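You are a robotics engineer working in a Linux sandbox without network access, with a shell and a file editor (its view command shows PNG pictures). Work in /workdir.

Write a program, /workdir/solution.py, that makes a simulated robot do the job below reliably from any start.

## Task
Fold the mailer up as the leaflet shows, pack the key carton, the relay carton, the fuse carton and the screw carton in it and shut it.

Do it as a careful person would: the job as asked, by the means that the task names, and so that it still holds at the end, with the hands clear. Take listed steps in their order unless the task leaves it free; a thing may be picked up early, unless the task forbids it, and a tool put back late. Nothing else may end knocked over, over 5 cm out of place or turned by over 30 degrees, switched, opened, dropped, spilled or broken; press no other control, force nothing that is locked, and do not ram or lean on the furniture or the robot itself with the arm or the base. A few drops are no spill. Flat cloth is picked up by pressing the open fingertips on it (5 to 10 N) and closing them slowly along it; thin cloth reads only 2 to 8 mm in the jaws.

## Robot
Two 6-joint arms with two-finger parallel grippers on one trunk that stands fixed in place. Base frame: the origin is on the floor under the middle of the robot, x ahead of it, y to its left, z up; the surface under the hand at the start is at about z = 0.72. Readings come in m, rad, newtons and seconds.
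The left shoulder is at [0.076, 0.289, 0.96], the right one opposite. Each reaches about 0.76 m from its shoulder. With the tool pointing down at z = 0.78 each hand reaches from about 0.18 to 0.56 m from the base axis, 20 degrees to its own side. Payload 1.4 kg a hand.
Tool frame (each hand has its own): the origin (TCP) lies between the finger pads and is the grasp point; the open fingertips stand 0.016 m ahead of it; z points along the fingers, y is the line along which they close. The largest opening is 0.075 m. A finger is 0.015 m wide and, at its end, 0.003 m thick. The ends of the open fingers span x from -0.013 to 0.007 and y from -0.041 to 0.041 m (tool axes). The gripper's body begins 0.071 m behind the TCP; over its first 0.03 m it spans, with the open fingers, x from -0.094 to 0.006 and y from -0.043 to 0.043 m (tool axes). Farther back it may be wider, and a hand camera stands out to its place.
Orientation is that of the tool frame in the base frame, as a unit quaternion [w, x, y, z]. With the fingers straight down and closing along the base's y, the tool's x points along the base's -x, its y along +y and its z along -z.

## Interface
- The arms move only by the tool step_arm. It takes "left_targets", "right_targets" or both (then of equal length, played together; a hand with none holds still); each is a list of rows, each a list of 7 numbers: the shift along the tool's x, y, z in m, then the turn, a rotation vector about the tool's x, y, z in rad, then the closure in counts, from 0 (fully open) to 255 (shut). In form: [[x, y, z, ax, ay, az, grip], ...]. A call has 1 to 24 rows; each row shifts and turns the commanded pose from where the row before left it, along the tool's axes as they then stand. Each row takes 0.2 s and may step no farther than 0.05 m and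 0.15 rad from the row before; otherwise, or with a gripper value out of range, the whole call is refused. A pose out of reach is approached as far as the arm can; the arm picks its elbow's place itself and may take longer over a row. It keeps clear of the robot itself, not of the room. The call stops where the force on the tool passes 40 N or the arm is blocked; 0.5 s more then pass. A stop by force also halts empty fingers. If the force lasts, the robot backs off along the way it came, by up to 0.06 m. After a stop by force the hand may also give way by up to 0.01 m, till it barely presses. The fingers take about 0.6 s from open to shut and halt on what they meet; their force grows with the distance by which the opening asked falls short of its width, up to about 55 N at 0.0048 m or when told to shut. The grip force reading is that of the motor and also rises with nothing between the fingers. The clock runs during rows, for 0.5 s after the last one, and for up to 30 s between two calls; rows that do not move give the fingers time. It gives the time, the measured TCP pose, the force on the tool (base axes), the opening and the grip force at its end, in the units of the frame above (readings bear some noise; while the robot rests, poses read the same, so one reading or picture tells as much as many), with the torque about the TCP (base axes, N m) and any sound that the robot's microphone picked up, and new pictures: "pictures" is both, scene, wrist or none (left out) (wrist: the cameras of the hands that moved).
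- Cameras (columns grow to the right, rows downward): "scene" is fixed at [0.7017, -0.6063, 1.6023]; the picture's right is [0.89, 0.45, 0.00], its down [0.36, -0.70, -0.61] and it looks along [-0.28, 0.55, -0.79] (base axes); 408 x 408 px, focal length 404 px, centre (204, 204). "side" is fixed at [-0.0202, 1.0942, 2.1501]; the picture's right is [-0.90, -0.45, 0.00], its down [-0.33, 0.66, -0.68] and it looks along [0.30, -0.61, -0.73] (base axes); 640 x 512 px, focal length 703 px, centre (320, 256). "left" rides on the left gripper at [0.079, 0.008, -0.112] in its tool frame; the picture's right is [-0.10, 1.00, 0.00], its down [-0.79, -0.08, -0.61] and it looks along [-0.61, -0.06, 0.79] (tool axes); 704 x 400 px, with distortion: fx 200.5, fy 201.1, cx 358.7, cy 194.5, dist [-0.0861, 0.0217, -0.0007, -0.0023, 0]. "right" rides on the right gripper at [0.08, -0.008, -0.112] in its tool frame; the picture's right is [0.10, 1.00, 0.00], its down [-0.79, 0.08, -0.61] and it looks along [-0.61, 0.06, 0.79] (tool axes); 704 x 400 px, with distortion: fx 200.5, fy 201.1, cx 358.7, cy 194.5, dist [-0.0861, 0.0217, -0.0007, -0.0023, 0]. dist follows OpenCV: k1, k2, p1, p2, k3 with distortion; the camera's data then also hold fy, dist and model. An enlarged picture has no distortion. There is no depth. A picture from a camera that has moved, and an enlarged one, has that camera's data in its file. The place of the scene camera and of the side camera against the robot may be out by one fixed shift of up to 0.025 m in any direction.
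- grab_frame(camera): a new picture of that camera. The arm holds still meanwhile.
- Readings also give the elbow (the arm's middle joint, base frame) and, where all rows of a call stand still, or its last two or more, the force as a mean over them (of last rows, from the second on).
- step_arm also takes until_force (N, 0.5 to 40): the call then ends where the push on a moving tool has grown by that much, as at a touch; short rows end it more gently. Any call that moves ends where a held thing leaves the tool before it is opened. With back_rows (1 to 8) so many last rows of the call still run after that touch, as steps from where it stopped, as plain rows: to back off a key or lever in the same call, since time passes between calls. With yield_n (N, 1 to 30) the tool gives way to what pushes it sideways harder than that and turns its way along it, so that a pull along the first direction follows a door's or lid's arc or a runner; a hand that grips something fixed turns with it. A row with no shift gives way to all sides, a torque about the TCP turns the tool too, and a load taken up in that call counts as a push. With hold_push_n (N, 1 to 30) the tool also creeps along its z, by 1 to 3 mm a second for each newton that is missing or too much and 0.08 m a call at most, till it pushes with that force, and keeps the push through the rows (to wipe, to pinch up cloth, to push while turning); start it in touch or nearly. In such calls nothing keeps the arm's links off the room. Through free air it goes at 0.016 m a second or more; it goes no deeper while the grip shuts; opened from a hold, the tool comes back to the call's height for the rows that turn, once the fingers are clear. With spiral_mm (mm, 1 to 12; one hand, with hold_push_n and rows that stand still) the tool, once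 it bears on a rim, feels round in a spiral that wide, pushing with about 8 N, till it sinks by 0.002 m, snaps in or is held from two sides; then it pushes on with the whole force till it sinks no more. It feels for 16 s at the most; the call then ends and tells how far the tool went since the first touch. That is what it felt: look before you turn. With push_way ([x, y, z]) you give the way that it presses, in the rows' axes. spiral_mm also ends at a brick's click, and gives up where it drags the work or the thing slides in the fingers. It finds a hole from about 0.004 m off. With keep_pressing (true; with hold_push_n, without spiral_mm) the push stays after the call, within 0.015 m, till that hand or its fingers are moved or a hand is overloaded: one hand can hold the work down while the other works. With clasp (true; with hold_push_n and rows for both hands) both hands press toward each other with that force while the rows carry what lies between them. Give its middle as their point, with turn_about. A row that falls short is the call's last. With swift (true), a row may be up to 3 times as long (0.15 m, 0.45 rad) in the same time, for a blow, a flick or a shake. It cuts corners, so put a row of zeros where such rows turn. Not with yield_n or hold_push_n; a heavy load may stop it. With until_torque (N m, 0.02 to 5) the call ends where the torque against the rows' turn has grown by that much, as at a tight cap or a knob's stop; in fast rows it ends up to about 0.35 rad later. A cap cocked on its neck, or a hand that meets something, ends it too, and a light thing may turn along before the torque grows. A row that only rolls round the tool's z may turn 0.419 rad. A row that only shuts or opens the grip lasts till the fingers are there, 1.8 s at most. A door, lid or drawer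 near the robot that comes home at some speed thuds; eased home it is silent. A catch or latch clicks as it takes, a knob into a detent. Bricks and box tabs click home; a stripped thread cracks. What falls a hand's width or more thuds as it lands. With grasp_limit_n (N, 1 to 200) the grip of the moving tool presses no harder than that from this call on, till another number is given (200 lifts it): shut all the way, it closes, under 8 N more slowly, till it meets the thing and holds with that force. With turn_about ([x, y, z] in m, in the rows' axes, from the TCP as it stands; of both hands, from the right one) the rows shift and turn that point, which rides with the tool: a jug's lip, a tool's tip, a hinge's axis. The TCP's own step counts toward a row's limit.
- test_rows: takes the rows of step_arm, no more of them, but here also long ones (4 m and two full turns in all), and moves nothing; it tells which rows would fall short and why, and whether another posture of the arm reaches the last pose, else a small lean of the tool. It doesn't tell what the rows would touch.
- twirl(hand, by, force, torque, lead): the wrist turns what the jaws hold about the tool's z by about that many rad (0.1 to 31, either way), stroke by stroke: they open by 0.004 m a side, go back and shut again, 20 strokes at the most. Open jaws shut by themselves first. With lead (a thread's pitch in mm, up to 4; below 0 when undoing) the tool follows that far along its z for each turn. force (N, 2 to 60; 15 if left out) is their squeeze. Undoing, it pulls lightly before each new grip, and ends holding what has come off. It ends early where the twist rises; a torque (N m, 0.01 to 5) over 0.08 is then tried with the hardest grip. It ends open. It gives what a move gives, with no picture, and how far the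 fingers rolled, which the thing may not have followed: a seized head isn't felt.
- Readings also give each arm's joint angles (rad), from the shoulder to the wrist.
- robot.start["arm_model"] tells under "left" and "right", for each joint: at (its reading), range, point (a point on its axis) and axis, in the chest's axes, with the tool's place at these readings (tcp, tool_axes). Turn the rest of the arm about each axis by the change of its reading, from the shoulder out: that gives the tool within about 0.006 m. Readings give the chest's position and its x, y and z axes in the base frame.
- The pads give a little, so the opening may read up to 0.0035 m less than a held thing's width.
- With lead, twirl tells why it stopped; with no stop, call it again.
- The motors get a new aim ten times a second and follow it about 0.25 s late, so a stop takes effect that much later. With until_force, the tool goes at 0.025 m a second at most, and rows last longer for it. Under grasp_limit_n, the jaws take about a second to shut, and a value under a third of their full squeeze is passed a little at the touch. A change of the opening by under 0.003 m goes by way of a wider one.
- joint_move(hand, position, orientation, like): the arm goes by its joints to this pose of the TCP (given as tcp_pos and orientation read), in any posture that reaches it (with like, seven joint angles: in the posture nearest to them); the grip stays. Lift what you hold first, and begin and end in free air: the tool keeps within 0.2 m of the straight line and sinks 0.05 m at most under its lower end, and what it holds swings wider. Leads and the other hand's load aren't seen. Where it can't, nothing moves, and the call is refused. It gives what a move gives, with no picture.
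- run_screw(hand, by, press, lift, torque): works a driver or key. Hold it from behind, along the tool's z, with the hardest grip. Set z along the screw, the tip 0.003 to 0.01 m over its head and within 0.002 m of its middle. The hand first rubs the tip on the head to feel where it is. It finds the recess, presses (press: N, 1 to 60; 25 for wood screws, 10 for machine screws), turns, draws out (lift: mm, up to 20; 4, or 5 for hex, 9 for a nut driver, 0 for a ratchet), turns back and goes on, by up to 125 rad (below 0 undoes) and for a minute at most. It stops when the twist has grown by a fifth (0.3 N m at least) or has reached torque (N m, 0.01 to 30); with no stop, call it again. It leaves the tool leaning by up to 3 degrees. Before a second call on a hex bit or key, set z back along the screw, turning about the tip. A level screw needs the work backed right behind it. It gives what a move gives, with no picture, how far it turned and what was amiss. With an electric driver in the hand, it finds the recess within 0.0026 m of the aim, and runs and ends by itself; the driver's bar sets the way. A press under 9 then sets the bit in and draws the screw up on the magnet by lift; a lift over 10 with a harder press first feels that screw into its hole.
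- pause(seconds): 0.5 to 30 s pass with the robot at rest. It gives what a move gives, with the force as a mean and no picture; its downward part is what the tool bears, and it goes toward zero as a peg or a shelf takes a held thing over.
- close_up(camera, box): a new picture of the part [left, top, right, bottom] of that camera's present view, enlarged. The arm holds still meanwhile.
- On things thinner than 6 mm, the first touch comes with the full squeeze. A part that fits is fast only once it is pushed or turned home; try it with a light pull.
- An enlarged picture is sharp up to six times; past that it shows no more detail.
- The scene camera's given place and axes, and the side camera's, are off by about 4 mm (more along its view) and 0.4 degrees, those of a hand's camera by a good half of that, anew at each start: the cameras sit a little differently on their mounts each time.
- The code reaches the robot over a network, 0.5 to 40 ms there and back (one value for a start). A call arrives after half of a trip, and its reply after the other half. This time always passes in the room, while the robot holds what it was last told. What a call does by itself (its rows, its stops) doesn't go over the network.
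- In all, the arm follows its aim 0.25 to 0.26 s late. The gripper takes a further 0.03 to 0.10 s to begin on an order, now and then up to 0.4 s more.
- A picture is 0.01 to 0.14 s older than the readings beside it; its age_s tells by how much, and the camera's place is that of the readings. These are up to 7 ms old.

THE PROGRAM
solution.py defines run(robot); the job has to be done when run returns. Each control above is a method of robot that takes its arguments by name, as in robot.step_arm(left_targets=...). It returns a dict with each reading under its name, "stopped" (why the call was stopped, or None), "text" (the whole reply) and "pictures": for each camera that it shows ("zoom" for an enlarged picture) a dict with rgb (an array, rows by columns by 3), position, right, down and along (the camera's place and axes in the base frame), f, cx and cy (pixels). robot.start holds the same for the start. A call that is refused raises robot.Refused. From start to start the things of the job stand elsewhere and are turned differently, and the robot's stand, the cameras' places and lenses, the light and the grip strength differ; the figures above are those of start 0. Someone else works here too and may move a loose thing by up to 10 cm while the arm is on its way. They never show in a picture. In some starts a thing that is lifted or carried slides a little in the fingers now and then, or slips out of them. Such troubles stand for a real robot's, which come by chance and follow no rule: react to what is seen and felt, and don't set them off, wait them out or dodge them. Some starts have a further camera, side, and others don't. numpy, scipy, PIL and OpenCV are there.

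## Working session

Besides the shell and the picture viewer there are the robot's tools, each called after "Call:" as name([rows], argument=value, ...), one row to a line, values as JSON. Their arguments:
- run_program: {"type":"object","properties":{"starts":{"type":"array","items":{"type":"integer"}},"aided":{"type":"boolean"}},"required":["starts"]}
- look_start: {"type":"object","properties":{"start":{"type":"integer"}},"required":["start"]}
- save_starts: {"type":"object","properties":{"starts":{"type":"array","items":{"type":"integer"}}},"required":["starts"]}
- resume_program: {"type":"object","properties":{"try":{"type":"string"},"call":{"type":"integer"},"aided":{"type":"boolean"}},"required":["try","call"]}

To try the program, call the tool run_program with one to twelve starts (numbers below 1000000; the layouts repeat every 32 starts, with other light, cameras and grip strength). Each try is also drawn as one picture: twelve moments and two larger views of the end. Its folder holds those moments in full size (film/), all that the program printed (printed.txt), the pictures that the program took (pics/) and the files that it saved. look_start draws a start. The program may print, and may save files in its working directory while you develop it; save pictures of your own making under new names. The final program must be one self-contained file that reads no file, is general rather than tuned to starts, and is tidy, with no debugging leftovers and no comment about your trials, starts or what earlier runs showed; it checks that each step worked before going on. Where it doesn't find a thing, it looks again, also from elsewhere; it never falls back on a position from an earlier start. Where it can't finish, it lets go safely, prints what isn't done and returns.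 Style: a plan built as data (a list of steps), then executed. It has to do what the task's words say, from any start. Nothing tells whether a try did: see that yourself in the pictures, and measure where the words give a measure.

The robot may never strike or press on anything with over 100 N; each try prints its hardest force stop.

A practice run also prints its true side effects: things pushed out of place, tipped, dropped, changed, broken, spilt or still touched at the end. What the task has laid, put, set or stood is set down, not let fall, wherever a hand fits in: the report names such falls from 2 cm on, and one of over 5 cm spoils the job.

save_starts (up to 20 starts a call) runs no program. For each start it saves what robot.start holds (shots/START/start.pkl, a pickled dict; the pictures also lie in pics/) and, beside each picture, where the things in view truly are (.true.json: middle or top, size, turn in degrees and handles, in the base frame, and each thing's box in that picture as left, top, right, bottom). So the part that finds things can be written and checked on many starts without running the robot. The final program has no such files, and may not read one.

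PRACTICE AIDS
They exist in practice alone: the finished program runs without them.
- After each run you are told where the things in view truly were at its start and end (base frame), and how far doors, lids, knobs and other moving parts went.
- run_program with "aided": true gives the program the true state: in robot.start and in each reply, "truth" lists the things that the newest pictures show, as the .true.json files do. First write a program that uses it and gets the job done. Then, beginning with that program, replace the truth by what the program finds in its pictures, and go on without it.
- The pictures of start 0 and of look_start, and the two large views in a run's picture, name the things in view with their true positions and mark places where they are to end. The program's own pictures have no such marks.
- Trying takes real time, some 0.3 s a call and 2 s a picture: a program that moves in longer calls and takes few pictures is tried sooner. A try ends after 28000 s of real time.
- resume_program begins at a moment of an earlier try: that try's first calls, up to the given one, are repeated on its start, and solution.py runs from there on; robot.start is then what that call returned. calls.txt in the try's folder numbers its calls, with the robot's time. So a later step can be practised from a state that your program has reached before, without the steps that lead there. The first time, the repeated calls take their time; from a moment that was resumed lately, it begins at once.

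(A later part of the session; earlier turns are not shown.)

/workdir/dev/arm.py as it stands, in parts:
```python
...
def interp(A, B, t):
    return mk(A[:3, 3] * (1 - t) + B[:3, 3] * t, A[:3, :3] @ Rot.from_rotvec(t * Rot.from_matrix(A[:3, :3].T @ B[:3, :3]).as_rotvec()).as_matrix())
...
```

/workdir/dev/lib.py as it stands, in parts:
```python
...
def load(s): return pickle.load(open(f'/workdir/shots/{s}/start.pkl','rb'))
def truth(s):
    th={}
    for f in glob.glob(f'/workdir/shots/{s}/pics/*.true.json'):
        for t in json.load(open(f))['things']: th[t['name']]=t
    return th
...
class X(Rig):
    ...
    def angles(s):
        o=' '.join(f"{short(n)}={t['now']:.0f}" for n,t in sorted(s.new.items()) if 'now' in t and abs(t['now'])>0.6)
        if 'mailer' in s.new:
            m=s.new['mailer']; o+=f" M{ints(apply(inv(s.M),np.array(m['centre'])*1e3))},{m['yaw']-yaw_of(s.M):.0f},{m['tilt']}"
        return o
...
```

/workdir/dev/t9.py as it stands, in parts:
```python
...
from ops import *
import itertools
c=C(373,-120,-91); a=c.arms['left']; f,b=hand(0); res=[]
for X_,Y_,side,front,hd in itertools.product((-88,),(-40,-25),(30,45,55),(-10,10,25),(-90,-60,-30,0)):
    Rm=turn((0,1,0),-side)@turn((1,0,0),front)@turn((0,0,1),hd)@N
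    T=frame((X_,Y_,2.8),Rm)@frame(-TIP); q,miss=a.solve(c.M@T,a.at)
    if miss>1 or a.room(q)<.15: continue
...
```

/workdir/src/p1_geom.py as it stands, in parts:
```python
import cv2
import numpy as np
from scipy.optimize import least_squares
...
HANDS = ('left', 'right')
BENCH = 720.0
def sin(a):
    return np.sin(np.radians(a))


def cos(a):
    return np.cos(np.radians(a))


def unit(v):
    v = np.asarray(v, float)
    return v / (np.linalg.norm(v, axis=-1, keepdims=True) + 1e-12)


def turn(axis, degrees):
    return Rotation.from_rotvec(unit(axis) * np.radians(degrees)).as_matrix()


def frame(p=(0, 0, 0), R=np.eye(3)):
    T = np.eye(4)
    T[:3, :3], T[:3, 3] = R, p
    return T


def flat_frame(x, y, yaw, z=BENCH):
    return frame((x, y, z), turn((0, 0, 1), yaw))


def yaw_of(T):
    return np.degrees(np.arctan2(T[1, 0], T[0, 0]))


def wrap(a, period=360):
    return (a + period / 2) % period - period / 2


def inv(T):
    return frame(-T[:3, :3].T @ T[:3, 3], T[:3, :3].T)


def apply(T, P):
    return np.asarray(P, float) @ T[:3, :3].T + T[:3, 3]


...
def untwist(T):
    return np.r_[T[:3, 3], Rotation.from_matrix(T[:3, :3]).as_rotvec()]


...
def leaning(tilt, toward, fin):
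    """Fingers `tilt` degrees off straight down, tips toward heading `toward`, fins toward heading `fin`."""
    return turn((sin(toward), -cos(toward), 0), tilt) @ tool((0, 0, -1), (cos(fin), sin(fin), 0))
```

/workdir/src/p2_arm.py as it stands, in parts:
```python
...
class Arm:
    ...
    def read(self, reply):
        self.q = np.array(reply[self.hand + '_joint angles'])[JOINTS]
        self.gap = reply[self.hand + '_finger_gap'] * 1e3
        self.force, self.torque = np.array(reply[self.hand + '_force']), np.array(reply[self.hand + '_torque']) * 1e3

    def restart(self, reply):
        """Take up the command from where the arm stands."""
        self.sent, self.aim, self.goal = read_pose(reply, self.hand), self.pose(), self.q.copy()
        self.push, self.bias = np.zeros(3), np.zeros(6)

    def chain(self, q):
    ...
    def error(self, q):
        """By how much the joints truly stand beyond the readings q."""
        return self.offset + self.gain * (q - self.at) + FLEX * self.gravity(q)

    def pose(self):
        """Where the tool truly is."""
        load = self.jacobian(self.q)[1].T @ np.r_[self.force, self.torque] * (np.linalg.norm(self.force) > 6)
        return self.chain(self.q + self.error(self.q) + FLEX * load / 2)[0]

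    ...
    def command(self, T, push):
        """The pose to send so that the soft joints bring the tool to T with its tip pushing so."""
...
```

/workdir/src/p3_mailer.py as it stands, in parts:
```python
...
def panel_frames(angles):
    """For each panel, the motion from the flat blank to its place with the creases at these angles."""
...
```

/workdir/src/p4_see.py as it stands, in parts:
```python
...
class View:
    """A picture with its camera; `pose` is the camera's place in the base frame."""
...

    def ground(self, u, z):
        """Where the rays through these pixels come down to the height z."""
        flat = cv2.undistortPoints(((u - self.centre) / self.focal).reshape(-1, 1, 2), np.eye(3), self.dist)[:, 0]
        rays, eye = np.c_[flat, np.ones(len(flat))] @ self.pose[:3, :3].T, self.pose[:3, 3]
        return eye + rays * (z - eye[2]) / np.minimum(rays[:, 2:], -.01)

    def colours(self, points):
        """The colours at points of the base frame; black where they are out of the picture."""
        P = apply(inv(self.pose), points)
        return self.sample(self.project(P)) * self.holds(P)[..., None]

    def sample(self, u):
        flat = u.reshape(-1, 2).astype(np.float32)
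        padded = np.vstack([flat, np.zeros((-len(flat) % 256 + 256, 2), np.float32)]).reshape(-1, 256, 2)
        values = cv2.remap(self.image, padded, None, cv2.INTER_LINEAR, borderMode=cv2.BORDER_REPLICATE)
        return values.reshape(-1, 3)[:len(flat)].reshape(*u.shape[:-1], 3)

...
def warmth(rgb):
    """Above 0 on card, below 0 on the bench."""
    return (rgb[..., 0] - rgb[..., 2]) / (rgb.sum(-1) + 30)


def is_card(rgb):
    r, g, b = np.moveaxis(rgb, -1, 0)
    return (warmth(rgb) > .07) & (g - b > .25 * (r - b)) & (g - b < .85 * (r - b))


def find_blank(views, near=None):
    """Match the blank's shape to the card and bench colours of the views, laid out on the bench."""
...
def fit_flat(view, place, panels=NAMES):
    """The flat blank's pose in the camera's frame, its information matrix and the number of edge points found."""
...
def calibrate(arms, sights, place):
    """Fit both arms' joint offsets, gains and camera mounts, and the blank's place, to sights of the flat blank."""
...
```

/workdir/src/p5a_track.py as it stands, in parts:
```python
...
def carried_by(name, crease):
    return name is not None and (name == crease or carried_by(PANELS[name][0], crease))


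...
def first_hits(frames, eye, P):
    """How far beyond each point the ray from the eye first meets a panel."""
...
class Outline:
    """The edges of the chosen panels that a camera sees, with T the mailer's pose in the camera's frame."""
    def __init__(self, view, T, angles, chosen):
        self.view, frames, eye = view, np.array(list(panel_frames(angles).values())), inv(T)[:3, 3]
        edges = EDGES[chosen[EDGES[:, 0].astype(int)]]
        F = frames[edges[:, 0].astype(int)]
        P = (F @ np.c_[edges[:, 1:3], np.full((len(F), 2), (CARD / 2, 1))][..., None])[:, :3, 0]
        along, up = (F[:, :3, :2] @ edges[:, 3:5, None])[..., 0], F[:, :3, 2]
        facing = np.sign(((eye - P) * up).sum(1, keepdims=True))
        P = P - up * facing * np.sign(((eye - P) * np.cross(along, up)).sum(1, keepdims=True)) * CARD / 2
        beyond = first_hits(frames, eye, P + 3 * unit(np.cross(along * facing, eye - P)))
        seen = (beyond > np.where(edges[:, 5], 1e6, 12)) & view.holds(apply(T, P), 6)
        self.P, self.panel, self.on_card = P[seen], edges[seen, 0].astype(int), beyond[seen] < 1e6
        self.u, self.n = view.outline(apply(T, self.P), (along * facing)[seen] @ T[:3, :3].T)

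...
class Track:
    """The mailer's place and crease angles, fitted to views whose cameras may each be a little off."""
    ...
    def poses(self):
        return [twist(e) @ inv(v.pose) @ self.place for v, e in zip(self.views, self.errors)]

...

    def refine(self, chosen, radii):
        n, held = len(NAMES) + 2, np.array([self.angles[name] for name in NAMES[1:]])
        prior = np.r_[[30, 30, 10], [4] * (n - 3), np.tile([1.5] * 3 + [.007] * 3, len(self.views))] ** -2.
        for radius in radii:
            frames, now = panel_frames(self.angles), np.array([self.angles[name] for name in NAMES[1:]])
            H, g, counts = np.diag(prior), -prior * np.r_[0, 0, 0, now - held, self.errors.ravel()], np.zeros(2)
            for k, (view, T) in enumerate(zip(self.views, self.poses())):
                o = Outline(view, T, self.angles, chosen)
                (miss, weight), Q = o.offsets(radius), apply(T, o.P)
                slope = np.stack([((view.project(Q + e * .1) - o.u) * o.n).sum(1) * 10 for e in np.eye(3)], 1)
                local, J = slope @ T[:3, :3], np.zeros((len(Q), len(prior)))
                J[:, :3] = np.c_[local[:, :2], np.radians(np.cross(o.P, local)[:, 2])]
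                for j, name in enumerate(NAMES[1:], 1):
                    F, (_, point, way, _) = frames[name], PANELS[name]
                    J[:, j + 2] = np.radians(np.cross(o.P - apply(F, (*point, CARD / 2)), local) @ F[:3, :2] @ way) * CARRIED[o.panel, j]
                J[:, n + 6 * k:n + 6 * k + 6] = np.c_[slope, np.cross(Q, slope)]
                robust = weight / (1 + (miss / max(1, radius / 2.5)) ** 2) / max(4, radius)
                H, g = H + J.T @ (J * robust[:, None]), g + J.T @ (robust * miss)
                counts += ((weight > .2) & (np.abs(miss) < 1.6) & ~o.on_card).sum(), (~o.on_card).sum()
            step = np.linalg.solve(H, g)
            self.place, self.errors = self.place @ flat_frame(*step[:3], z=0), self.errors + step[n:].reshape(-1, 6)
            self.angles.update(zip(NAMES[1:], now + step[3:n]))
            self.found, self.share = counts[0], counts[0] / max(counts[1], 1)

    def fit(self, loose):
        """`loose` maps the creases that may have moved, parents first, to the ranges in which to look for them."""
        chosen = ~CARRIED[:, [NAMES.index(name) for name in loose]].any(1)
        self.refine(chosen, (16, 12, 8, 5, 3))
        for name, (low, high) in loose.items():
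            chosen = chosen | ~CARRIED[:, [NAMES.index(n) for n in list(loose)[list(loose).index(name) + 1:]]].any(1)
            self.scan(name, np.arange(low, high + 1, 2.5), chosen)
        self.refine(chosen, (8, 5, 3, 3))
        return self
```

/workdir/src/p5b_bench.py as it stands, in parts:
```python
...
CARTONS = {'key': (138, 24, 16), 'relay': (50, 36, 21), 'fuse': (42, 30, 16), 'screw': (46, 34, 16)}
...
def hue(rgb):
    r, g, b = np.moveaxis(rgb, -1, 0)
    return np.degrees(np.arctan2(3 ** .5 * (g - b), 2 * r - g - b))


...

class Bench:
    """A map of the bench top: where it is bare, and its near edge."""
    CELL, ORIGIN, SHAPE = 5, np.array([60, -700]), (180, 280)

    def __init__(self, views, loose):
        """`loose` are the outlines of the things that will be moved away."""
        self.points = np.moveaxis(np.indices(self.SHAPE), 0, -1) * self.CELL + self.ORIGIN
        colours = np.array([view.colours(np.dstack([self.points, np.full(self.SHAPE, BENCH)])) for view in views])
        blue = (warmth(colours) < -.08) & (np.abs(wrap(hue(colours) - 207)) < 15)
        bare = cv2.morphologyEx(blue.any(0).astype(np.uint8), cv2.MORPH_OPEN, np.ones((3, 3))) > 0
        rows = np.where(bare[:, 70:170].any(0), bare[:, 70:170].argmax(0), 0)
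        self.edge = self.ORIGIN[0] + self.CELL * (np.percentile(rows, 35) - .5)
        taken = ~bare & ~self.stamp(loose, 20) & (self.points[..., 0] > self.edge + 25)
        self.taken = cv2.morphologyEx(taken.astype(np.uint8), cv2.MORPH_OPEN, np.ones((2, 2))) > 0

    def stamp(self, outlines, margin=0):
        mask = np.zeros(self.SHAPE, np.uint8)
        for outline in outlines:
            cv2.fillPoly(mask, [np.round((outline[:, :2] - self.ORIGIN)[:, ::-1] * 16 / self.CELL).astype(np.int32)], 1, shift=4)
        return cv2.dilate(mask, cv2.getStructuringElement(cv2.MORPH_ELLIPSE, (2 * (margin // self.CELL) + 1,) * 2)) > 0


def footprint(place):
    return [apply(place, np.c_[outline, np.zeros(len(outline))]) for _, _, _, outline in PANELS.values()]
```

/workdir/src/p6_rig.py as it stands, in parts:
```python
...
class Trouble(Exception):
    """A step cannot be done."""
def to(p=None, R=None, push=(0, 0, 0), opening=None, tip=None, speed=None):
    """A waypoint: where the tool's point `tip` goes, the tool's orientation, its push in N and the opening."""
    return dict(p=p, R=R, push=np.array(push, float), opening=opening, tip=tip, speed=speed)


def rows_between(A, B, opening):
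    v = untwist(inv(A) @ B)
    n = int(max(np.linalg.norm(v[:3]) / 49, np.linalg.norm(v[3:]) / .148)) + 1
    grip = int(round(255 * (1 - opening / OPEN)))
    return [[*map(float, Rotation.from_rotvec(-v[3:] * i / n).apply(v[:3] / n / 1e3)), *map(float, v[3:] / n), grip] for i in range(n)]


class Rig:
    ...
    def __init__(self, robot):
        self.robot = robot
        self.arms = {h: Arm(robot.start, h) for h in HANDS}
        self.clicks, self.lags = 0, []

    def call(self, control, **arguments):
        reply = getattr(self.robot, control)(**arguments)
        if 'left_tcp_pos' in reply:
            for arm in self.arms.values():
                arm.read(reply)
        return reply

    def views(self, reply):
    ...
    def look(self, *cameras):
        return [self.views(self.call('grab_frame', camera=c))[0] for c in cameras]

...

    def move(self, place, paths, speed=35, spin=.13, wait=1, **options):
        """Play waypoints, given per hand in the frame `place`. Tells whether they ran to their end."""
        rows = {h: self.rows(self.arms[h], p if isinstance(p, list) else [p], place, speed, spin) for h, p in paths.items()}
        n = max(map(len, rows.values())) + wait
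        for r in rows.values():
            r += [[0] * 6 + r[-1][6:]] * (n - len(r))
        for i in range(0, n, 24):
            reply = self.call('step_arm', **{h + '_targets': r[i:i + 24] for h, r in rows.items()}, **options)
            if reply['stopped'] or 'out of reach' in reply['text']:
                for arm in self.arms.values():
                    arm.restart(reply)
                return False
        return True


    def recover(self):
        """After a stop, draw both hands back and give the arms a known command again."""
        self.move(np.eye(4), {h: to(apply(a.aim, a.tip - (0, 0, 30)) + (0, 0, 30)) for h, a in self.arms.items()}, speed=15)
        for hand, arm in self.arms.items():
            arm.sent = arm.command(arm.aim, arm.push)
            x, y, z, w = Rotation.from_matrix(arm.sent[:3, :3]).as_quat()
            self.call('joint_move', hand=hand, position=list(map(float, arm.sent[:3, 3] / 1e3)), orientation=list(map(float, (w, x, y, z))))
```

View /workdir/v/a.png

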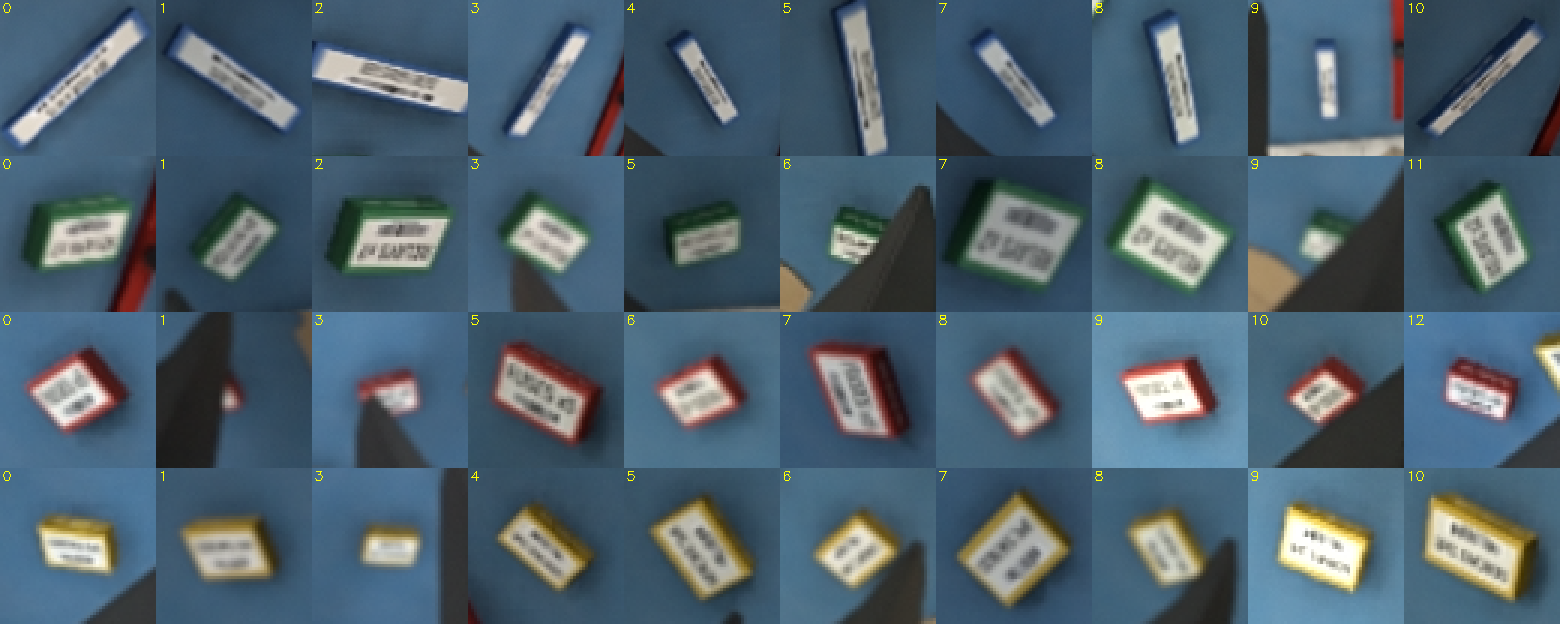

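```bash
cd /workdir; python3 - <<'E'
s=open('src/p5b_bench.py').read()
a=s.index('HUES =');b=s.index('class Bench')
s=s[:a]+'''TINTS = {'key': (.15, .28, .57), 'relay': (.2, .52, .28), 'fuse': (.66, .17, .17), 'screw': (.5, .4, .1),
         'bench': (.21, .34, .45), 'card': (.45, .33, .22), 'grey': (.34, .335, .325)}
LABEL_MARGIN = 6


def rectangle(T, length, width):
    return apply(T, np.array([(1, 1, 0), (-1, 1, 0), (-1, -1, 0), (1, -1, 0)]) * (length / 2, width / 2, 0))


def balanced(view, points):
    """The view's colours at these points, scaled so that the bench has its usual tint."""
    pixels = view.image[::4, ::4].reshape(-1, 3)
    bench = pixels[warmth(pixels) < -.1]
    scale = np.median(bench, 0) / TINTS['bench'] if len(bench) > 300 else 2.5 * np.median(pixels)
    return (view.colours(points) / scale).astype(np.float32)


def likeness(rgb, name):
    """1 where the colour is nearer to this tint than to any other, 0 where it is not."""
    tint = rgb / (rgb.sum(-1, keepdims=True) + 1e-6)
    far = {n: np.linalg.norm(tint - t, axis=-1) for n, t in TINTS.items()}
    return np.clip(.5 + (np.min([d for n, d in far.items() if n != name], 0) - far[name]) / .05, 0, 1) * (rgb.sum(-1) > .12)


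def match_carton(view, name, centre, span, cell, yaws, base=BENCH):
    """The best match of a carton's white label and coloured rim within `span` of `centre`: its score and pose."""
    length, width, height = CARTONS[name]
    half, span = int((np.hypot(length, width) / 2 + 10) / cell), int(span / cell)
    grid = np.moveaxis(np.mgrid[-span - half:span + half + 1, -span - half:span + half + 1], 0, -1) * cell + centre[:2]
    rgb = balanced(view, np.dstack([grid, np.full(grid.shape[:2], base + height)]))
    white = np.clip((rgb.min(-1) - .28) / .16, 0, 1)
    maps = cv2.morphologyEx(white, cv2.MORPH_CLOSE, np.ones((int(7 / cell) | 1,) * 2)), likeness(rgb, name).astype(np.float32)
    offsets, best = np.moveaxis(np.mgrid[-half:half + 1, -half:half + 1], 0, -1) * cell, []
    for yaw in yaws:
        out = (np.abs(offsets @ turn((0, 0, 1), yaw)[:2, :2]) - np.array([length, width]) / 2 + LABEL_MARGIN / 2).max(-1)
        label, rim = np.clip(.5 - out / cell, 0, 1), (out > 0) * np.clip((9 - out) / cell, 0, 1)
        shape, colour = (cv2.matchTemplate(m, t.astype(np.float32), cv2.TM_CCORR)
                         for m, t in zip(maps, (label / label.sum() - rim / rim.sum(), rim / rim.sum())))
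        score = shape * np.clip(.3 + colour / (.1 if name == 'key' else .25), 0, 1)
        i, j = np.unravel_index(score.argmax(), score.shape)
        best.append((score[i, j], *(centre[:2] + (np.array([i, j]) - span) * cell), yaw))
    score, x, y, yaw = max(best)
    return score, flat_frame(x, y, yaw, base)


def sight_carton(view, name, centre, span, base=BENCH):
    T = match_carton(view, name, centre, span, 3, range(0, 180, 6 if name == 'key' else 15), base)[1]
    return match_carton(view, name, T[:3, 3], 6, .6, yaw_of(T) + np.arange(-12, 12.1, 1.5), base)


'''+s[b:]
s=s.replace('''        colours = np.array([view.colours(np.dstack([self.points, np.full(self.SHAPE, BENCH)])) for view in views])
        blue = (warmth(colours) < -.08) & (np.abs(wrap(hue(colours) - 207)) < 15)
''','''        blue = np.array([likeness(balanced(v, np.dstack([self.points, np.full(self.SHAPE, BENCH)])), 'bench') > .5 for v in views])
''')
open('src/p5b_bench.py','w').write(s)
s=open('src/p4_see.py').read()
a=s.index('    def ground');b=s.index('    def colours'); open('src/p4_see.py','w').write(s[:a]+s[b:])
E
cat > dev/t17.py <<'E'
from lib import *
import multiprocessing as mp
cv2.setNumThreads(1)
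def f(s):
    st=load(s); th=truth(s); o=''; t0=time.time()
    for n in CARTONS:
        for c in ('left' if n in('key','relay') else 'right','scene'):
            d,T=sight_carton(View(st['pictures'][c]),n,np.array([420,300 if n in('key','relay') else -300]),280)
            t=th.get(n+' carton'); e=np.linalg.norm(T[:2,3]-np.array(t['centre'][:2])*1e3)
            o+=f" {n[0]}{c[0]}{d*100:.0f}"+'!!'*int(e>70)
    return f'{s} {o} {time.time()-t0:.1f}s'
print('\n'.join(mp.Pool(2).map(f,range(32))))
E
python3 dev/t17.py
```

```text
0  kl87 ks85 rl93 rs85 fr49 fs32 sr41 ss26!! 1.2s
1  kl50 ks32 rl90 rs18!! fr19!! fs28!! sr22 ss19 1.2s
2  kl76 ks77 rl85 rs75 fr25!! fs44!! sr59 ss15!! 1.2s
3  kl83 ks86 rl77 rs89 fr22 fs39!! sr23 ss18 1.2s
4  kl84 ks80 rl51!! rs90 fr19!! fs20 sr67 ss22!! 1.3s
5  kl84 ks83 rl89 rs90 fr51 fs39 sr49 ss36 1.2s
6  kl17!! ks85 rl51 rs89 fr32 fs10!! sr29 ss9!! 1.2s
7  kl76 ks84 rl90 rs73 fr66 fs19 sr36 ss24!! 1.2s
8  kl88 ks80 rl76 rs56 fr24 fs19 sr27!! ss22!! 1.2s
9  kl48 ks83 rl36!! rs87 fr39 fs20!! sr38 ss25!! 1.3s
10  kl85 ks87 rl41!! rs88 fr41 fs45 sr85 ss27!! 1.5s
11  kl71 ks73 rl90 rs82 fr19!! fs32!! sr59 ss19 1.2s
12  kl55 ks86 rl52!! rs88 fr30 fs43 sr55 ss48 1.2s
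13  kl92 ks82 rl86 rs79!! fr31 fs19 sr69 ss23!! 1.2s
14  kl86 ks59 rl90 rs37 fr19!! fs23!! sr51 ss20 1.3s
15  kl56 ks86 rl85 rs92 fr21!! fs15 sr22 ss12!! 1.2s
16  kl62 ks83 rl68 rs92 fr21!! fs33!! sr56 ss24 1.2s
17  kl51 ks88 rl76 rs91 fr22 fs37 sr66 ss19!! 1.1s
18  kl80 ks73 rl89 rs61!! fr36 fs23 sr26!! ss24!! 1.1s
19  kl36 ks87 rl91 rs92 fr25 fs35 sr27!! ss65 1.1s
20  kl53 ks76 rl91 rs75 fr24!! fs20!! sr28 ss24!! 1.2s
21  kl84 ks83 rl50!! rs89 fr24 fs20!! sr27!! ss20 1.2s
22  kl85 ks83 rl90 rs88 fr45 fs18 sr28 ss24!! 1.2s
23  kl58 ks83 rl89 rs76!! fr32 fs23 sr38 ss27!! 1.2s
24  kl78 ks81 rl62 rs88 fr43 fs20!! sr56 ss25!! 1.2s
25  kl66 ks74 rl54 rs75 fr26 fs17 sr26!! ss19!! 1.2s
26  kl84 ks86 rl91 rs90 fr34 fs32!! sr67 ss33 1.4s
27  kl37 ks86 rl88 rs91 fr51 fs27 sr34 ss42 1.4s
28  kl80 ks83 rl43!! rs92 fr22 fs37 sr36 ss44 1.1s
29  kl82 ks74 rl88 rs76!! fr34 fs23 sr27 ss27!! 1.5s
30  kl86 ks67 rl92 rs42!! fr33 fs60 sr26!! ss86 1.2s
31  kl78 ks81 rl56!! rs75 fr28 fs24 sr48 ss26!! 1.4s
```

```bash
cd /workdir; python3 - <<'E'
s=open('src/p5a_track.py').read()
s=s.replace('''        beyond = first_hits(frames, eye, P + 3 * unit(np.cross(along * facing, eye - P)))
''','''        out = unit(np.cross(along * facing, eye - P))
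        beyond = first_hits(frames, eye, P + 3 * out)
''').replace("self.P, self.panel, self.on_card = P[seen], edges","self.P, self.out, self.panel, self.on_card = P[seen], out[seen], edges")
s=s.replace('''    def refine(self, chosen, radii):
        n, held = len(NAMES) + 2, np.array([self.angles[name] for name in NAMES[1:]])
        prior = np.r_[[30, 30, 10], [4] * (n - 3),''','''    def search(self):
        """Look for the mailer's silhouette far and wide."""
        outlines = [Outline(v, T, self.angles, np.ones(len(NAMES), bool)) for v, T in zip(self.views, self.poses())]
        shifts, best = np.c_[np.mgrid[-120:121:8, -120:121:8].reshape(2, -1).T, np.zeros(31 * 31)], []
        for yaw in range(-36, 37, 4):
            score = 0
            for o, sign in itertools.product(outlines, (1, -1)):
                rgb = o.view.colours(apply(self.place, apply(flat_frame(0, 0, yaw, 0), (o.P - 7 * sign * o.out)[~o.on_card][::3]) + shifts[:, None]))
                score = score + sign * (is_card(rgb) * 1. - (warmth(rgb) < -.08)).sum(1)
            best.append((score.max(), *shifts[score.argmax(), :2], yaw))
        self.place = self.place @ flat_frame(*max(best)[1:], 0)
        return self

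    def refine(self, chosen, radii, loose=()):
        n, held = len(NAMES) + 2, np.array([self.angles[name] for name in NAMES[1:]])
        prior = np.r_[[30, 30, 10], [8 if name in loose else 1.5 for name in NAMES[1:]],''')
s=s.replace("self.refine(chosen, (8, 5, 3, 3))","self.refine(chosen, (8, 5, 3, 3), loose)")
s=s.replace('''                counts += ((weight > .2) & (np.abs(miss) < 1.6) & ~o.on_card).sum(), (~o.on_card).sum()
''','''                clear = ~o.on_card & (np.abs(warmth(view.sample(o.u - 2 * o.n))) > .04)
                counts += ((weight > .2) & (np.abs(miss) < 1.6) & clear).sum(), clear.sum()
''')
open('src/p5a_track.py','w').write(s)
s=open('src/p1_geom.py').read()
s=s.replace("import cv2\n","import itertools\nfrom collections import Counter, namedtuple\n\nimport cv2\n",1)
s=s.rstrip('\n')+'''


def stance(outward, forward=0, fin=90):
    """In the mailer's frame: the hand leans so far toward +x and toward -y, its fins toward heading `fin`."""
    return turn((0, 1, 0), outward) @ turn((1, 0, 0), forward) @ leaning(0, 0, fin)


def lookup(table, key):
    table = np.array(table, float)
    return [np.interp(key, table[:, 0], column) for column in table.T[1:]]
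'''
open('src/p1_geom.py','w').write(s)
s=open('src/p6_rig.py').read()
s=s.replace("self.clicks, self.lags = 0, []","self.clicks, self.stopped = 0, False")
s=s.replace('''                arm.read(reply)
        return reply''','''                arm.read(reply)
            self.clicks += reply['text'].partition('heard:')[2].count('click')
        return reply''')
a=s.index("    def move(");
s=s[:a]+'''    def move(self, place, paths, speed=35, spin=.13, wait=1, **options):
        """Play waypoints, given per hand in the frame `place`; speed and spin are per row."""
        rows = {h: self.rows(self.arms[h], as_list(p), place, speed, spin) for h, p in paths.items()}
        n = max(map(len, rows.values())) + wait
        for r in rows.values():
            r += [[0] * 6 + r[-1][6:]] * (n - len(r))
        for i in range(0, n, 24):
            self.stopped = True
            reply = self.call('step_arm', **{h + '_targets': r[i:i + 24] for h, r in rows.items()}, **options)
            if reply['stopped'] or 'out of reach' in reply['text']:
                raise Trouble(reply['stopped'] or 'a pose was out of reach')
            self.stopped = False

    def draw_back(self):
        """Let go and draw both hands back; after a stop, give the arms a known command again."""
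        stopped, reply = self.stopped, self.call('pause', seconds=.5)
        for arm in self.arms.values():
            if stopped:
                arm.restart(reply)
            arm.bias = np.zeros(6)
        self.move(np.eye(4), {h: to(opening=min(a.gap + 20, OPEN) * (a.gap > 1)) for h, a in self.arms.items()}, wait=2, grasp_limit_n=200)
        self.move(np.eye(4), {h: to(apply(a.aim, a.tip - (0, 0, 30)) + (0, 0, 45)) for h, a in self.arms.items()}, speed=12)
        for hand, arm in self.arms.items() if stopped else ():
            arm.sent = arm.command(arm.aim, arm.push)
            x, y, z, w = Rotation.from_matrix(arm.sent[:3, :3]).as_quat()
            self.call('joint_move', hand=hand, position=list(map(float, arm.sent[:3, 3] / 1e3)), orientation=list(map(float, (w, x, y, z))))
'''
s=s.replace('''def rows_between''','''def as_list(path):
    return path if isinstance(path, list) else [path]


def rows_between''')
open('src/p6_rig.py','w').write(s)
E
cat > src/p7_job.py <<'E'


# ---------------------------------------------------------------- the job
# Side 1 is the right, side -1 the left. Waypoints are written for the right hand and mirrored for the left.

RIGHT, LEFT = 1, -1
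ROOM = flat_frame(0, 0, -90)
REST = to((200, -30, 120), stance(30, 5, 100), opening=0, tip=TIP)


def hand_of(side):
    return HANDS[side > 0]


def mirror(point, side):
    across, fingers = np.diag([side, 1., 1]), np.diag([1., side, 1])
    return point | {key: change(point[key]) for key, change in (
        ('p', across.dot), ('push', across.dot), ('tip', fingers.dot), ('R', lambda R: across @ R @ fingers)) if point[key] is not None}


def on(panel, point, angles):
    """A point of the flat blank, and its panel's axes, with the creases at these angles."""
    T = panel_frames(angles)[panel]
    return apply(T, point), T[:3, :3]


class Job(Rig):
    """The robot with what it knows of the mailer, the cartons and the bench."""

    def __init__(self, robot):
        super().__init__(robot)
        self.place, self.angles = None, dict.fromkeys(NAMES[1:], 0.)
        self.cartons, self.bench, self.route, self.held = {}, None, None, None

    def arm(self, side):
        return self.arms[hand_of(side)]

    def tip(self, side):
        """Where this hand's working point is."""
        return apply(inv(self.place) @ self.arm(side).pose(), self.arm(side).tip) * (side, 1, 1)

    def aim(self, side):
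        return apply(inv(self.place) @ self.arm(side).aim, self.arm(side).tip) * (side, 1, 1)

    def go(self, side, own=None, other=None, place=None, **options):
        paths = {hand_of(s): [mirror(point, s) for point in as_list(path)] for s, path in ((side, own), (-side, other)) if path}
        self.move(self.place if place is None else place, paths, **options)

    def steer(self, side, path, **options):
        """Go point by point, leaning against what holds the hand back."""
        for point in path:
            self.go(side, point, wait=0, **options)
            self.arm(side).steer()

    def relax(self, side):
        self.arm(side).bias = np.zeros(6)

    def grip(self, side, force):
        push = self.place[:3, :3].T @ self.arm(side).push * (side, 1, 1)
        self.go(side, to(opening=0, push=push), grasp_limit_n=force)
        return self.arm(side).gap

    def open(self, side, opening):
        self.go(side, to(opening=opening), wait=2, grasp_limit_n=200)

    def hold(self, side, ready, spot, R):
        """This hand goes along `ready` while the other one presses the mailer down at `spot`."""
        if self.held == (side, spot):
            return self.go(side, ready, wait=2)
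        self.release()
        self.go(side, ready, [to((*spot, 110), R, opening=0, tip=TIP), to((*spot, 15), speed=20), to((*spot, 2), push=(0, 0, -2), speed=4),
                              to(push=(0, 0, -2)), to(push=(0, 0, -20))], wait=2)
        self.held = side, spot

    def release(self):
        if self.held:
            side, self.held = self.held[0], None
            self.go(side, other=[to(), to((*self.aim(-side)[:2], 110), speed=25), REST])

    def rest(self):
        self.release()
        self.go(RIGHT, REST, REST, wait=2)

    def see(self, loose=()):
        """Look with the free hands, and update the mailer's place and the angles of the loose creases."""
        loose, sides = dict(loose), [self.held[0]] if self.held else [LEFT, RIGHT]
        for again in range(3):
            views = self.look(*map(hand_of, sides))
            track = Track(views, self.place, self.angles).fit(loose)
            if track.share < .6:
                track = max(track, Track(views, self.place, self.angles).search().fit(loose), key=lambda t: t.share)
            if track.share > .5 and track.found > 40:
                self.place = track.place
                return self.angles.update({name: track.angles[name] for name in loose})
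            self.move(np.eye(4), {hand_of(s): to(apply(self.arm(s).aim, self.arm(s).tip) + (0, -25 * s, 25)) for s in sides}, wait=2)
        raise Trouble('the mailer is not seen')

    def see_closely(self, side):
        """The place of the flat panels as this hand sees them from where it hovers."""
        view = self.look(hand_of(side))[0]
        flat = [name for name in NAMES if all(abs(a) < 5 for crease, a in self.angles.items() if carried_by(name, crease))]
        T, _, found = fit_flat(view, self.place, flat)
        shift = untwist(inv(self.place) @ view.pose @ T)
        if found < 50 or np.abs(shift[:3]).max() > 15 or np.abs(shift[3:]).max() > .06:
            raise Trouble('the mailer is not where it was')
        return view.pose @ T

    def expect(self, name, low, high):
        if not low <= self.angles[name] <= high:
            raise Trouble(f'the {name} panel stands at {self.angles[name]:.0f} degrees')
E
cat > src/p8a_prepare.py <<'E'


# ---------------------------------------------------------------- steps: getting ready

STATION = (395, -70)
PACKING = (385, 0)
CALIBRATION = (((150, -20, 130), (0, 0, 180)), ((160, 50, 100), (25, 110, 210)),
               ((140, -30, 70), (10, 135, 135)), ((150, 10, 70), (30, 180, 100)))
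LOOKOUTS = (((330, 360, 160), (0, 0, 135)), ((430, 400, 180), (0, 0, 180)), ((300, 470, 170), (10, 90, 160)), ((400, 290, 170), (0, 0, 170)))


def blank_sights(views, place):
    fits = [(view, *fit_flat(view, find_blank([view], place)[0])) for view in views if view.arm]
    return [fit[:3] for fit in fits if fit[3] > 100]


def calibrated(job, sights):
    if len({view.arm for view, _, _ in sights}) == 2:
        job.place, error = calibrate(job.arms, sights, job.place)
        for arm in job.arms.values():
            arm.aim = arm.pose()
        return error < 2


def survey(job):
    """Find the blank, calibrate both arms on it, then map the bench and the cartons."""
    views = job.look('scene', *HANDS)
    job.place = find_blank(views)[0]
    sights, views = blank_sights(views, job.place), views[1:]
    calibrated(job, sights)
    near = flat_frame(np.clip(job.place[0, 3], 350, 400), np.clip(job.place[1, 3], -120, 0), -90)
    for place, (p, lean) in [(near, pose) for pose in CALIBRATION] + [(ROOM, pose) for pose in LOOKOUTS[:2]]:
        point = to(p, leaning(*lean), opening=OPEN, tip=TIP)
        job.go(RIGHT, point, point, place, wait=2)
        views += job.look(*HANDS)
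        sights += blank_sights(views[-2:], job.place)
    if len(sights) < 8 or not calibrated(job, sights):
        raise Trouble('the blank was not seen well enough')
    for view in views:
        view.pose = view.arm.chain(view.q + view.arm.error(view.q))[0] @ view.arm.mount
    for name in CARTONS:
        job.cartons[name] = locate(job, name, views)
    job.bench = Bench(views, footprint(job.place) + [rectangle(T, *CARTONS[name][:2]) for name, T in job.cartons.items()])


def locate(job, name, views=()):
    """Find a carton anywhere in these views, or else from further lookouts."""
    for p, lean in (*LOOKOUTS, (None, None)):
        sights = [sight_carton(view, name, view.pose[:3, 3] + 100 * view.pose[:3, 2], 300) for view in views]
        score, T = max(sights, key=lambda sight: sight[0], default=(0, None))
        if score > SURE:
            return T
        if p:
            point = to(p, leaning(*lean), opening=OPEN, tip=TIP)
            job.go(RIGHT, point, point, ROOM, wait=2)
            views = job.look(*HANDS)
    raise Trouble(f'the {name} carton is not seen')


def between(A, B, t):
    return flat_frame(*(A[:2, 3] + t * (B[:2, 3] - A[:2, 3])), yaw_of(A) + t * wrap(yaw_of(B) - yaw_of(A)))


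def distance(A, B):
    """How far the mailer's rim moves from one place to the other."""
    return np.linalg.norm(A[:2, 3] - B[:2, 3]) + 200 * abs(np.radians(wrap(yaw_of(A) - yaw_of(B))))


def plan_route(job):
    """Choose where the blank is to lie, and a way there on which it meets nothing that has to stay."""
    def conflict(place):
        return (job.bench.stamp(footprint(place), 15) & job.bench.taken).sum()

    def route(shift):
        n = int(distance(job.place, goal) / 7) + 2
        return [frame((*(shift * sin(180 * t)), 0)) @ between(job.place, goal, t) for t in np.linspace(0, 1, n)]
    edge = job.bench.edge
    x = max(STATION[0], edge + 138) if edge < 277 else np.clip(STATION[0], edge + 78, edge + 108)
    goal = min((flat_frame(x, y, -90) for y in range(STATION[1], -171, -10)), key=lambda T: conflict(T) - T[1, 3] / 20)
    shifts = np.mgrid[-60:61:30, -90:31:30].reshape(2, -1).T
    job.route = route(min(shifts, key=lambda shift: max(map(conflict, route(shift)[::5])) + np.hypot(*shift) / 20))


def working_area(job):
    """The part of the bench that the blank and the hands sweep."""
    areas = [outline for place in job.route[::3] + job.route[-1:] for outline in footprint(place)]
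    for place in job.route[-1], flat_frame(*STATION, -90):
        areas += [rectangle(place @ frame((0, 45, 0)), 520, 370), rectangle(place @ frame((0, -10, 0)), 650, 60)]
    return job.bench.stamp(areas, 30)


NOOKS = {1: (162, -68, -45), 2: (162, 68, 45), 3: (116, 128.5, 15), 4: (97, 241, 35)}
CAGES = [((a, side), (b, -side)) for side in (RIGHT, LEFT) for a, b in ((1, 2), (2, 1), (1, 4), (4, 1), (1, 3), (3, 1), (3, 3))]


def nook_point(place, nook, out=0):
    (x, y, way), side = NOOKS[nook[0]], nook[1]
    return apply(place, (side * (x + out * cos(way)), y + out * sin(way), 0))


def poking(side, p):
    """A comfortable orientation for a fingertip at p on the bench."""
    way = p[:2] - (60, -300 * side)
    return leaning(np.clip((np.hypot(*way) - 410) / 5, 0, 30), np.degrees(np.arctan2(way[1], way[0])), side * np.interp(p[0], (220, 330), (100, 60)))


def reachable(arm, T, room=.12):
    corners = apply(T, [(86, 0, -117), (-94, 43, -70), (-94, -43, -70), (6, 43, -70), (6, -43, -70)])
    return corners[0, 0] > 197 and corners[:, 0].min() > 172 and arm.reach(T) > room


def cage_reach(job, cage, route):
    """For how many places of the route the two hands can keep their fingertips in these nooks."""
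    for i in range(0, len(route) + 2, 3):
        right, left = (nook_point(route[min(i, len(route) - 1)], nook, 15 * (i == 0)) for nook in cage)
        if left[1] - right[1] < 130 or not all(
                p[0] > job.bench.edge + 10 and reachable(job.arm(side), frame(p, poking(side, p)) @ frame(-TIP))
                for side, p in ((RIGHT, right), (LEFT, left))):
            return max(i - 2, 0)
    return len(route)


def slide_along(job, cage, route):
    def paths(points):
        return {hand_of(side): points(side, nook, mate) for side, nook, mate in zip((RIGHT, LEFT), cage, cage[::-1])}

    def at(side, nook, place, out=0, z=0, **more):
        p = nook_point(place, nook, out)
        return to(p + (0, 0, z), poking(side, p), opening=0, tip=TIP, **more)

    def sliding(side, nook, mate):
        return [at(side, nook, B, push=1.5 * unit(nook_point(B, mate) - nook_point(B, nook)) + (0, 0, -2)
                   + unit(nook_point(B, nook) - nook_point(A, nook))) for A, B in zip(route[:1] + route, route + route[-1:])]
    job.move(np.eye(4), paths(lambda side, nook, _: at(side, nook, route[0], 15, 100)), wait=2)
    job.see()
    if distance(job.place, route[0]) > 25:
        return
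    route[0] = job.place
    job.move(np.eye(4), paths(lambda side, nook, _: [
        at(side, nook, route[0], 15, 14, speed=22), at(side, nook, route[0], 15, push=(0, 0, -2), speed=4),
        at(side, nook, route[0], 15, push=(0, 0, -2)), at(side, nook, route[0], 3, push=(0, 0, -2), speed=4)]))
    job.move(np.eye(4), paths(sliding), wait=2)
    job.move(np.eye(4), paths(lambda side, nook, _: [at(side, nook, route[-1], 4), at(side, nook, route[-1], 8, 12, speed=6),
                                                     at(side, nook, route[-1], 8, 110)]), wait=2)
    job.place = route[-1]
    job.see()


def slide(job):
    """Cage the flat blank between two fingertips, set in opposite nooks of its outline, and slide it."""
    for _ in range(8):
        if distance(job.place, job.route[-1]) < 16:
            return job.rest()
        ahead = job.route[min(int(np.argmin([distance(job.place, T) for T in job.route])) + 6, len(job.route) - 1):]
        route = [between(job.place, ahead[0], t) for t in np.linspace(0, 1, int(distance(job.place, ahead[0]) / 7) + 2)] + ahead[1:]
        count, cage = max(((cage_reach(job, cage, route), cage) for cage in CAGES), key=lambda choice: choice[0])
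        if count < 2:
            break
        slide_along(job, cage, route[:count])
    raise Trouble('the blank is not at the working place')
E
cat > src/p8b_cartons.py <<'E'


# ---------------------------------------------------------------- steps: the cartons

SURE = .5
GRASP_HEIGHT = 4
BERTHS = {'key': (0, 36, 16), 'relay': (-54, -10, 0), 'fuse': (1, -10, 0), 'screw': (54, -10, 0)}
UPRIGHT = [frame((0, 0, GRASP_HEIGHT), leaning(0, 0, fin)) @ frame(-TIP) for fin in (0, 180)]
LEANING = [frame((0, 0, GRASP_HEIGHT + tilt / 10), leaning(tilt, fin + back, fin)) @ frame(-TIP)
           for tilt in (12, 24) for fin in (0, 180, 90, 270) for back in (0, 180)]


def raised(T, z):
    return frame((0, 0, z)) @ T


def tool_to(T, **more):
    return to(apply(T, TIP), T[:3, :3], tip=TIP, **more)


def grasp_width(name, grasp):
    return np.abs(grasp[:2, 1]) @ CARTONS[name][:2]


def side_of(job, T):
    return LEFT if T[1, 3] > 0 else RIGHT


def grasps_for(job, side, name, T, grasps):
    """The grasps by which this hand can take or leave a carton at T."""
    return (G for G in grasps if grasp_width(name, G) < 55 and all(reachable(job.arm(side), raised(T @ G, z)) for z in (0, 70)))


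def see_carton(job, side, name, T, span=130):
    score, T = sight_carton(job.look(hand_of(side))[0], name, T[:3, 3], span, T[2, 3])
    return T if score > SURE else None


def aligned(T, like):
    return T if abs(wrap(yaw_of(T) - yaw_of(like))) < 90 else T @ flat_frame(0, 0, 180, 0)


def pick(job, side, name, grasp):
    """Hover, look again, and take the carton if it still lies there. Tells whether it did."""
    hand, arm, T, width = hand_of(side), job.arm(side), job.cartons[name], grasp_width(name, grasp)
    high = max(arm.aim[2, 3] - BENCH - 20, 70)
    job.move(np.eye(4), {hand: [tool_to(raised(T @ grasp, min(high, 110)), opening=OPEN), tool_to(raised(T @ grasp, 60))]}, wait=2)
    seen = see_carton(job, side, name, T)
    job.cartons[name] = locate(job, name) if seen is None else aligned(seen, T)
    if seen is None or distance(job.cartons[name], T) > 45:
        return False
    goal = job.cartons[name] @ grasp
    job.move(np.eye(4), {hand: [tool_to(raised(goal, 30), speed=15, opening=min(width + 30, OPEN)), tool_to(goal, speed=7)]}, wait=2)
    if arm.pose()[2, 3] < goal[2, 3] + 6:
        job.move(np.eye(4), {hand: to(opening=0)}, wait=2, grasp_limit_n=20)
        if abs(arm.gap - width + 1.5) < 4:
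            return True
    raise Trouble(f'the {name} carton was missed')


def transfer(job, side, name, grasp, goal, height):
    """Carry the held carton over to `goal` at this height, set it down and let go."""
    hand, arm, width = hand_of(side), job.arm(side), grasp_width(name, grasp)
    job.move(np.eye(4), {hand: [tool_to(raised(arm.aim, height), speed=15), tool_to(raised(goal @ grasp, height))]}, speed=25, wait=2)
    if arm.gap < width - 6:
        raise Trouble(f'the {name} carton slipped out')
    expected = arm.pose() @ inv(grasp)
    seen = see_carton(job, side, name, expected, 30)
    if seen is not None:
        shift = inv(expected) @ aligned(seen, expected)
        goal = goal @ frame((-shift[0, 3] * abs(grasp[1, 1]), -shift[1, 3] * abs(grasp[0, 1]), 0))
    job.cartons[name] = goal
    job.move(np.eye(4), {hand: [tool_to(raised(goal @ grasp, 15), speed=12), tool_to(goal @ grasp, speed=4)]}, wait=2)
    job.move(np.eye(4), {hand: to(opening=width + 11)}, wait=2, grasp_limit_n=200)
    job.move(np.eye(4), {hand: tool_to(frame(-arm.aim[:3, 2] * max(height, 70)) @ arm.aim, speed=15)}, wait=2)


def parking_places(job, name):
    """Free places beside the working area, nearest first."""
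    bench, (length, width, _) = job.bench, CARTONS[name]
    others = bench.stamp([rectangle(T, *CARTONS[n][:2]) for n, T in job.cartons.items() if n != name], 25)
    blocked = cv2.dilate(bench.taken.astype(np.uint8), np.ones((11, 15))) | others | working_area(job) | (bench.points[..., 0] < bench.edge + 20)
    free = cv2.dilate(blocked.astype(np.uint8), np.ones((length // bench.CELL | 1, width // bench.CELL | 1))) == 0
    spots = bench.points[::2, ::2][free[::2, ::2]]
    return [flat_frame(*p, 0) for p in spots[np.argsort(np.linalg.norm(spots - job.cartons[name][:2, 3], axis=1))][:150]]


def park(job, name):
    """Move a carton to where it is out of the way and easy to take."""
    for _ in range(4):
        T = job.cartons[name]
        side = side_of(job, T)
        grasps = list(itertools.islice(grasps_for(job, side, name, T, UPRIGHT + LEANING), 4))
        choices = ((G, goal) for spot in parking_places(job, name) if side_of(job, spot) == side and any(
            True for _ in grasps_for(job, side, name, spot, UPRIGHT)) for G in grasps for goal in (spot, spot @ flat_frame(0, 0, 180, 0))
            if any(True for _ in grasps_for(job, side, name, goal, [G])))
        grasp, goal = next(choices, (None, None))
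        if grasp is None:
            raise Trouble(f'the {name} carton cannot be moved aside')
        if pick(job, side, name, grasp):
            transfer(job, side, name, grasp, goal, 32)
            seen = see_carton(job, side, name, goal)
            job.cartons[name] = locate(job, name) if seen is None else seen
            return
    raise Trouble(f'the {name} carton keeps moving')


def clear(job, name):
    """Move a carton aside if it lies where the blank or the hands will go."""
    for _ in range(3):
        if not (job.bench.stamp([rectangle(job.cartons[name], *CARTONS[name][:2])]) & cv2.erode(working_area(job).astype(np.uint8), np.ones((5, 5)))).any():
            return
        park(job, name)
    raise Trouble(f'the {name} carton is still in the way')


def packed(job, name):
    corners = rectangle(inv(job.place) @ job.cartons[name], *CARTONS[name][:2])
    return (np.abs(corners[:, :2]) < (90, 62)).all()


def pack(job, name):
    """Take a carton from the bench and lay it in its berth."""
    x, y, tilt = BERTHS[name]
    for _ in range(4):
        if packed(job, name):
            return job.rest()
        side = side_of(job, job.cartons[name])
        grasp = next(grasps_for(job, side, name, job.cartons[name], UPRIGHT), None)
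        if grasp is None:
            park(job, name)
        elif pick(job, side, name, grasp):
            fins = 180 if x + 10 * side > 0 else 0
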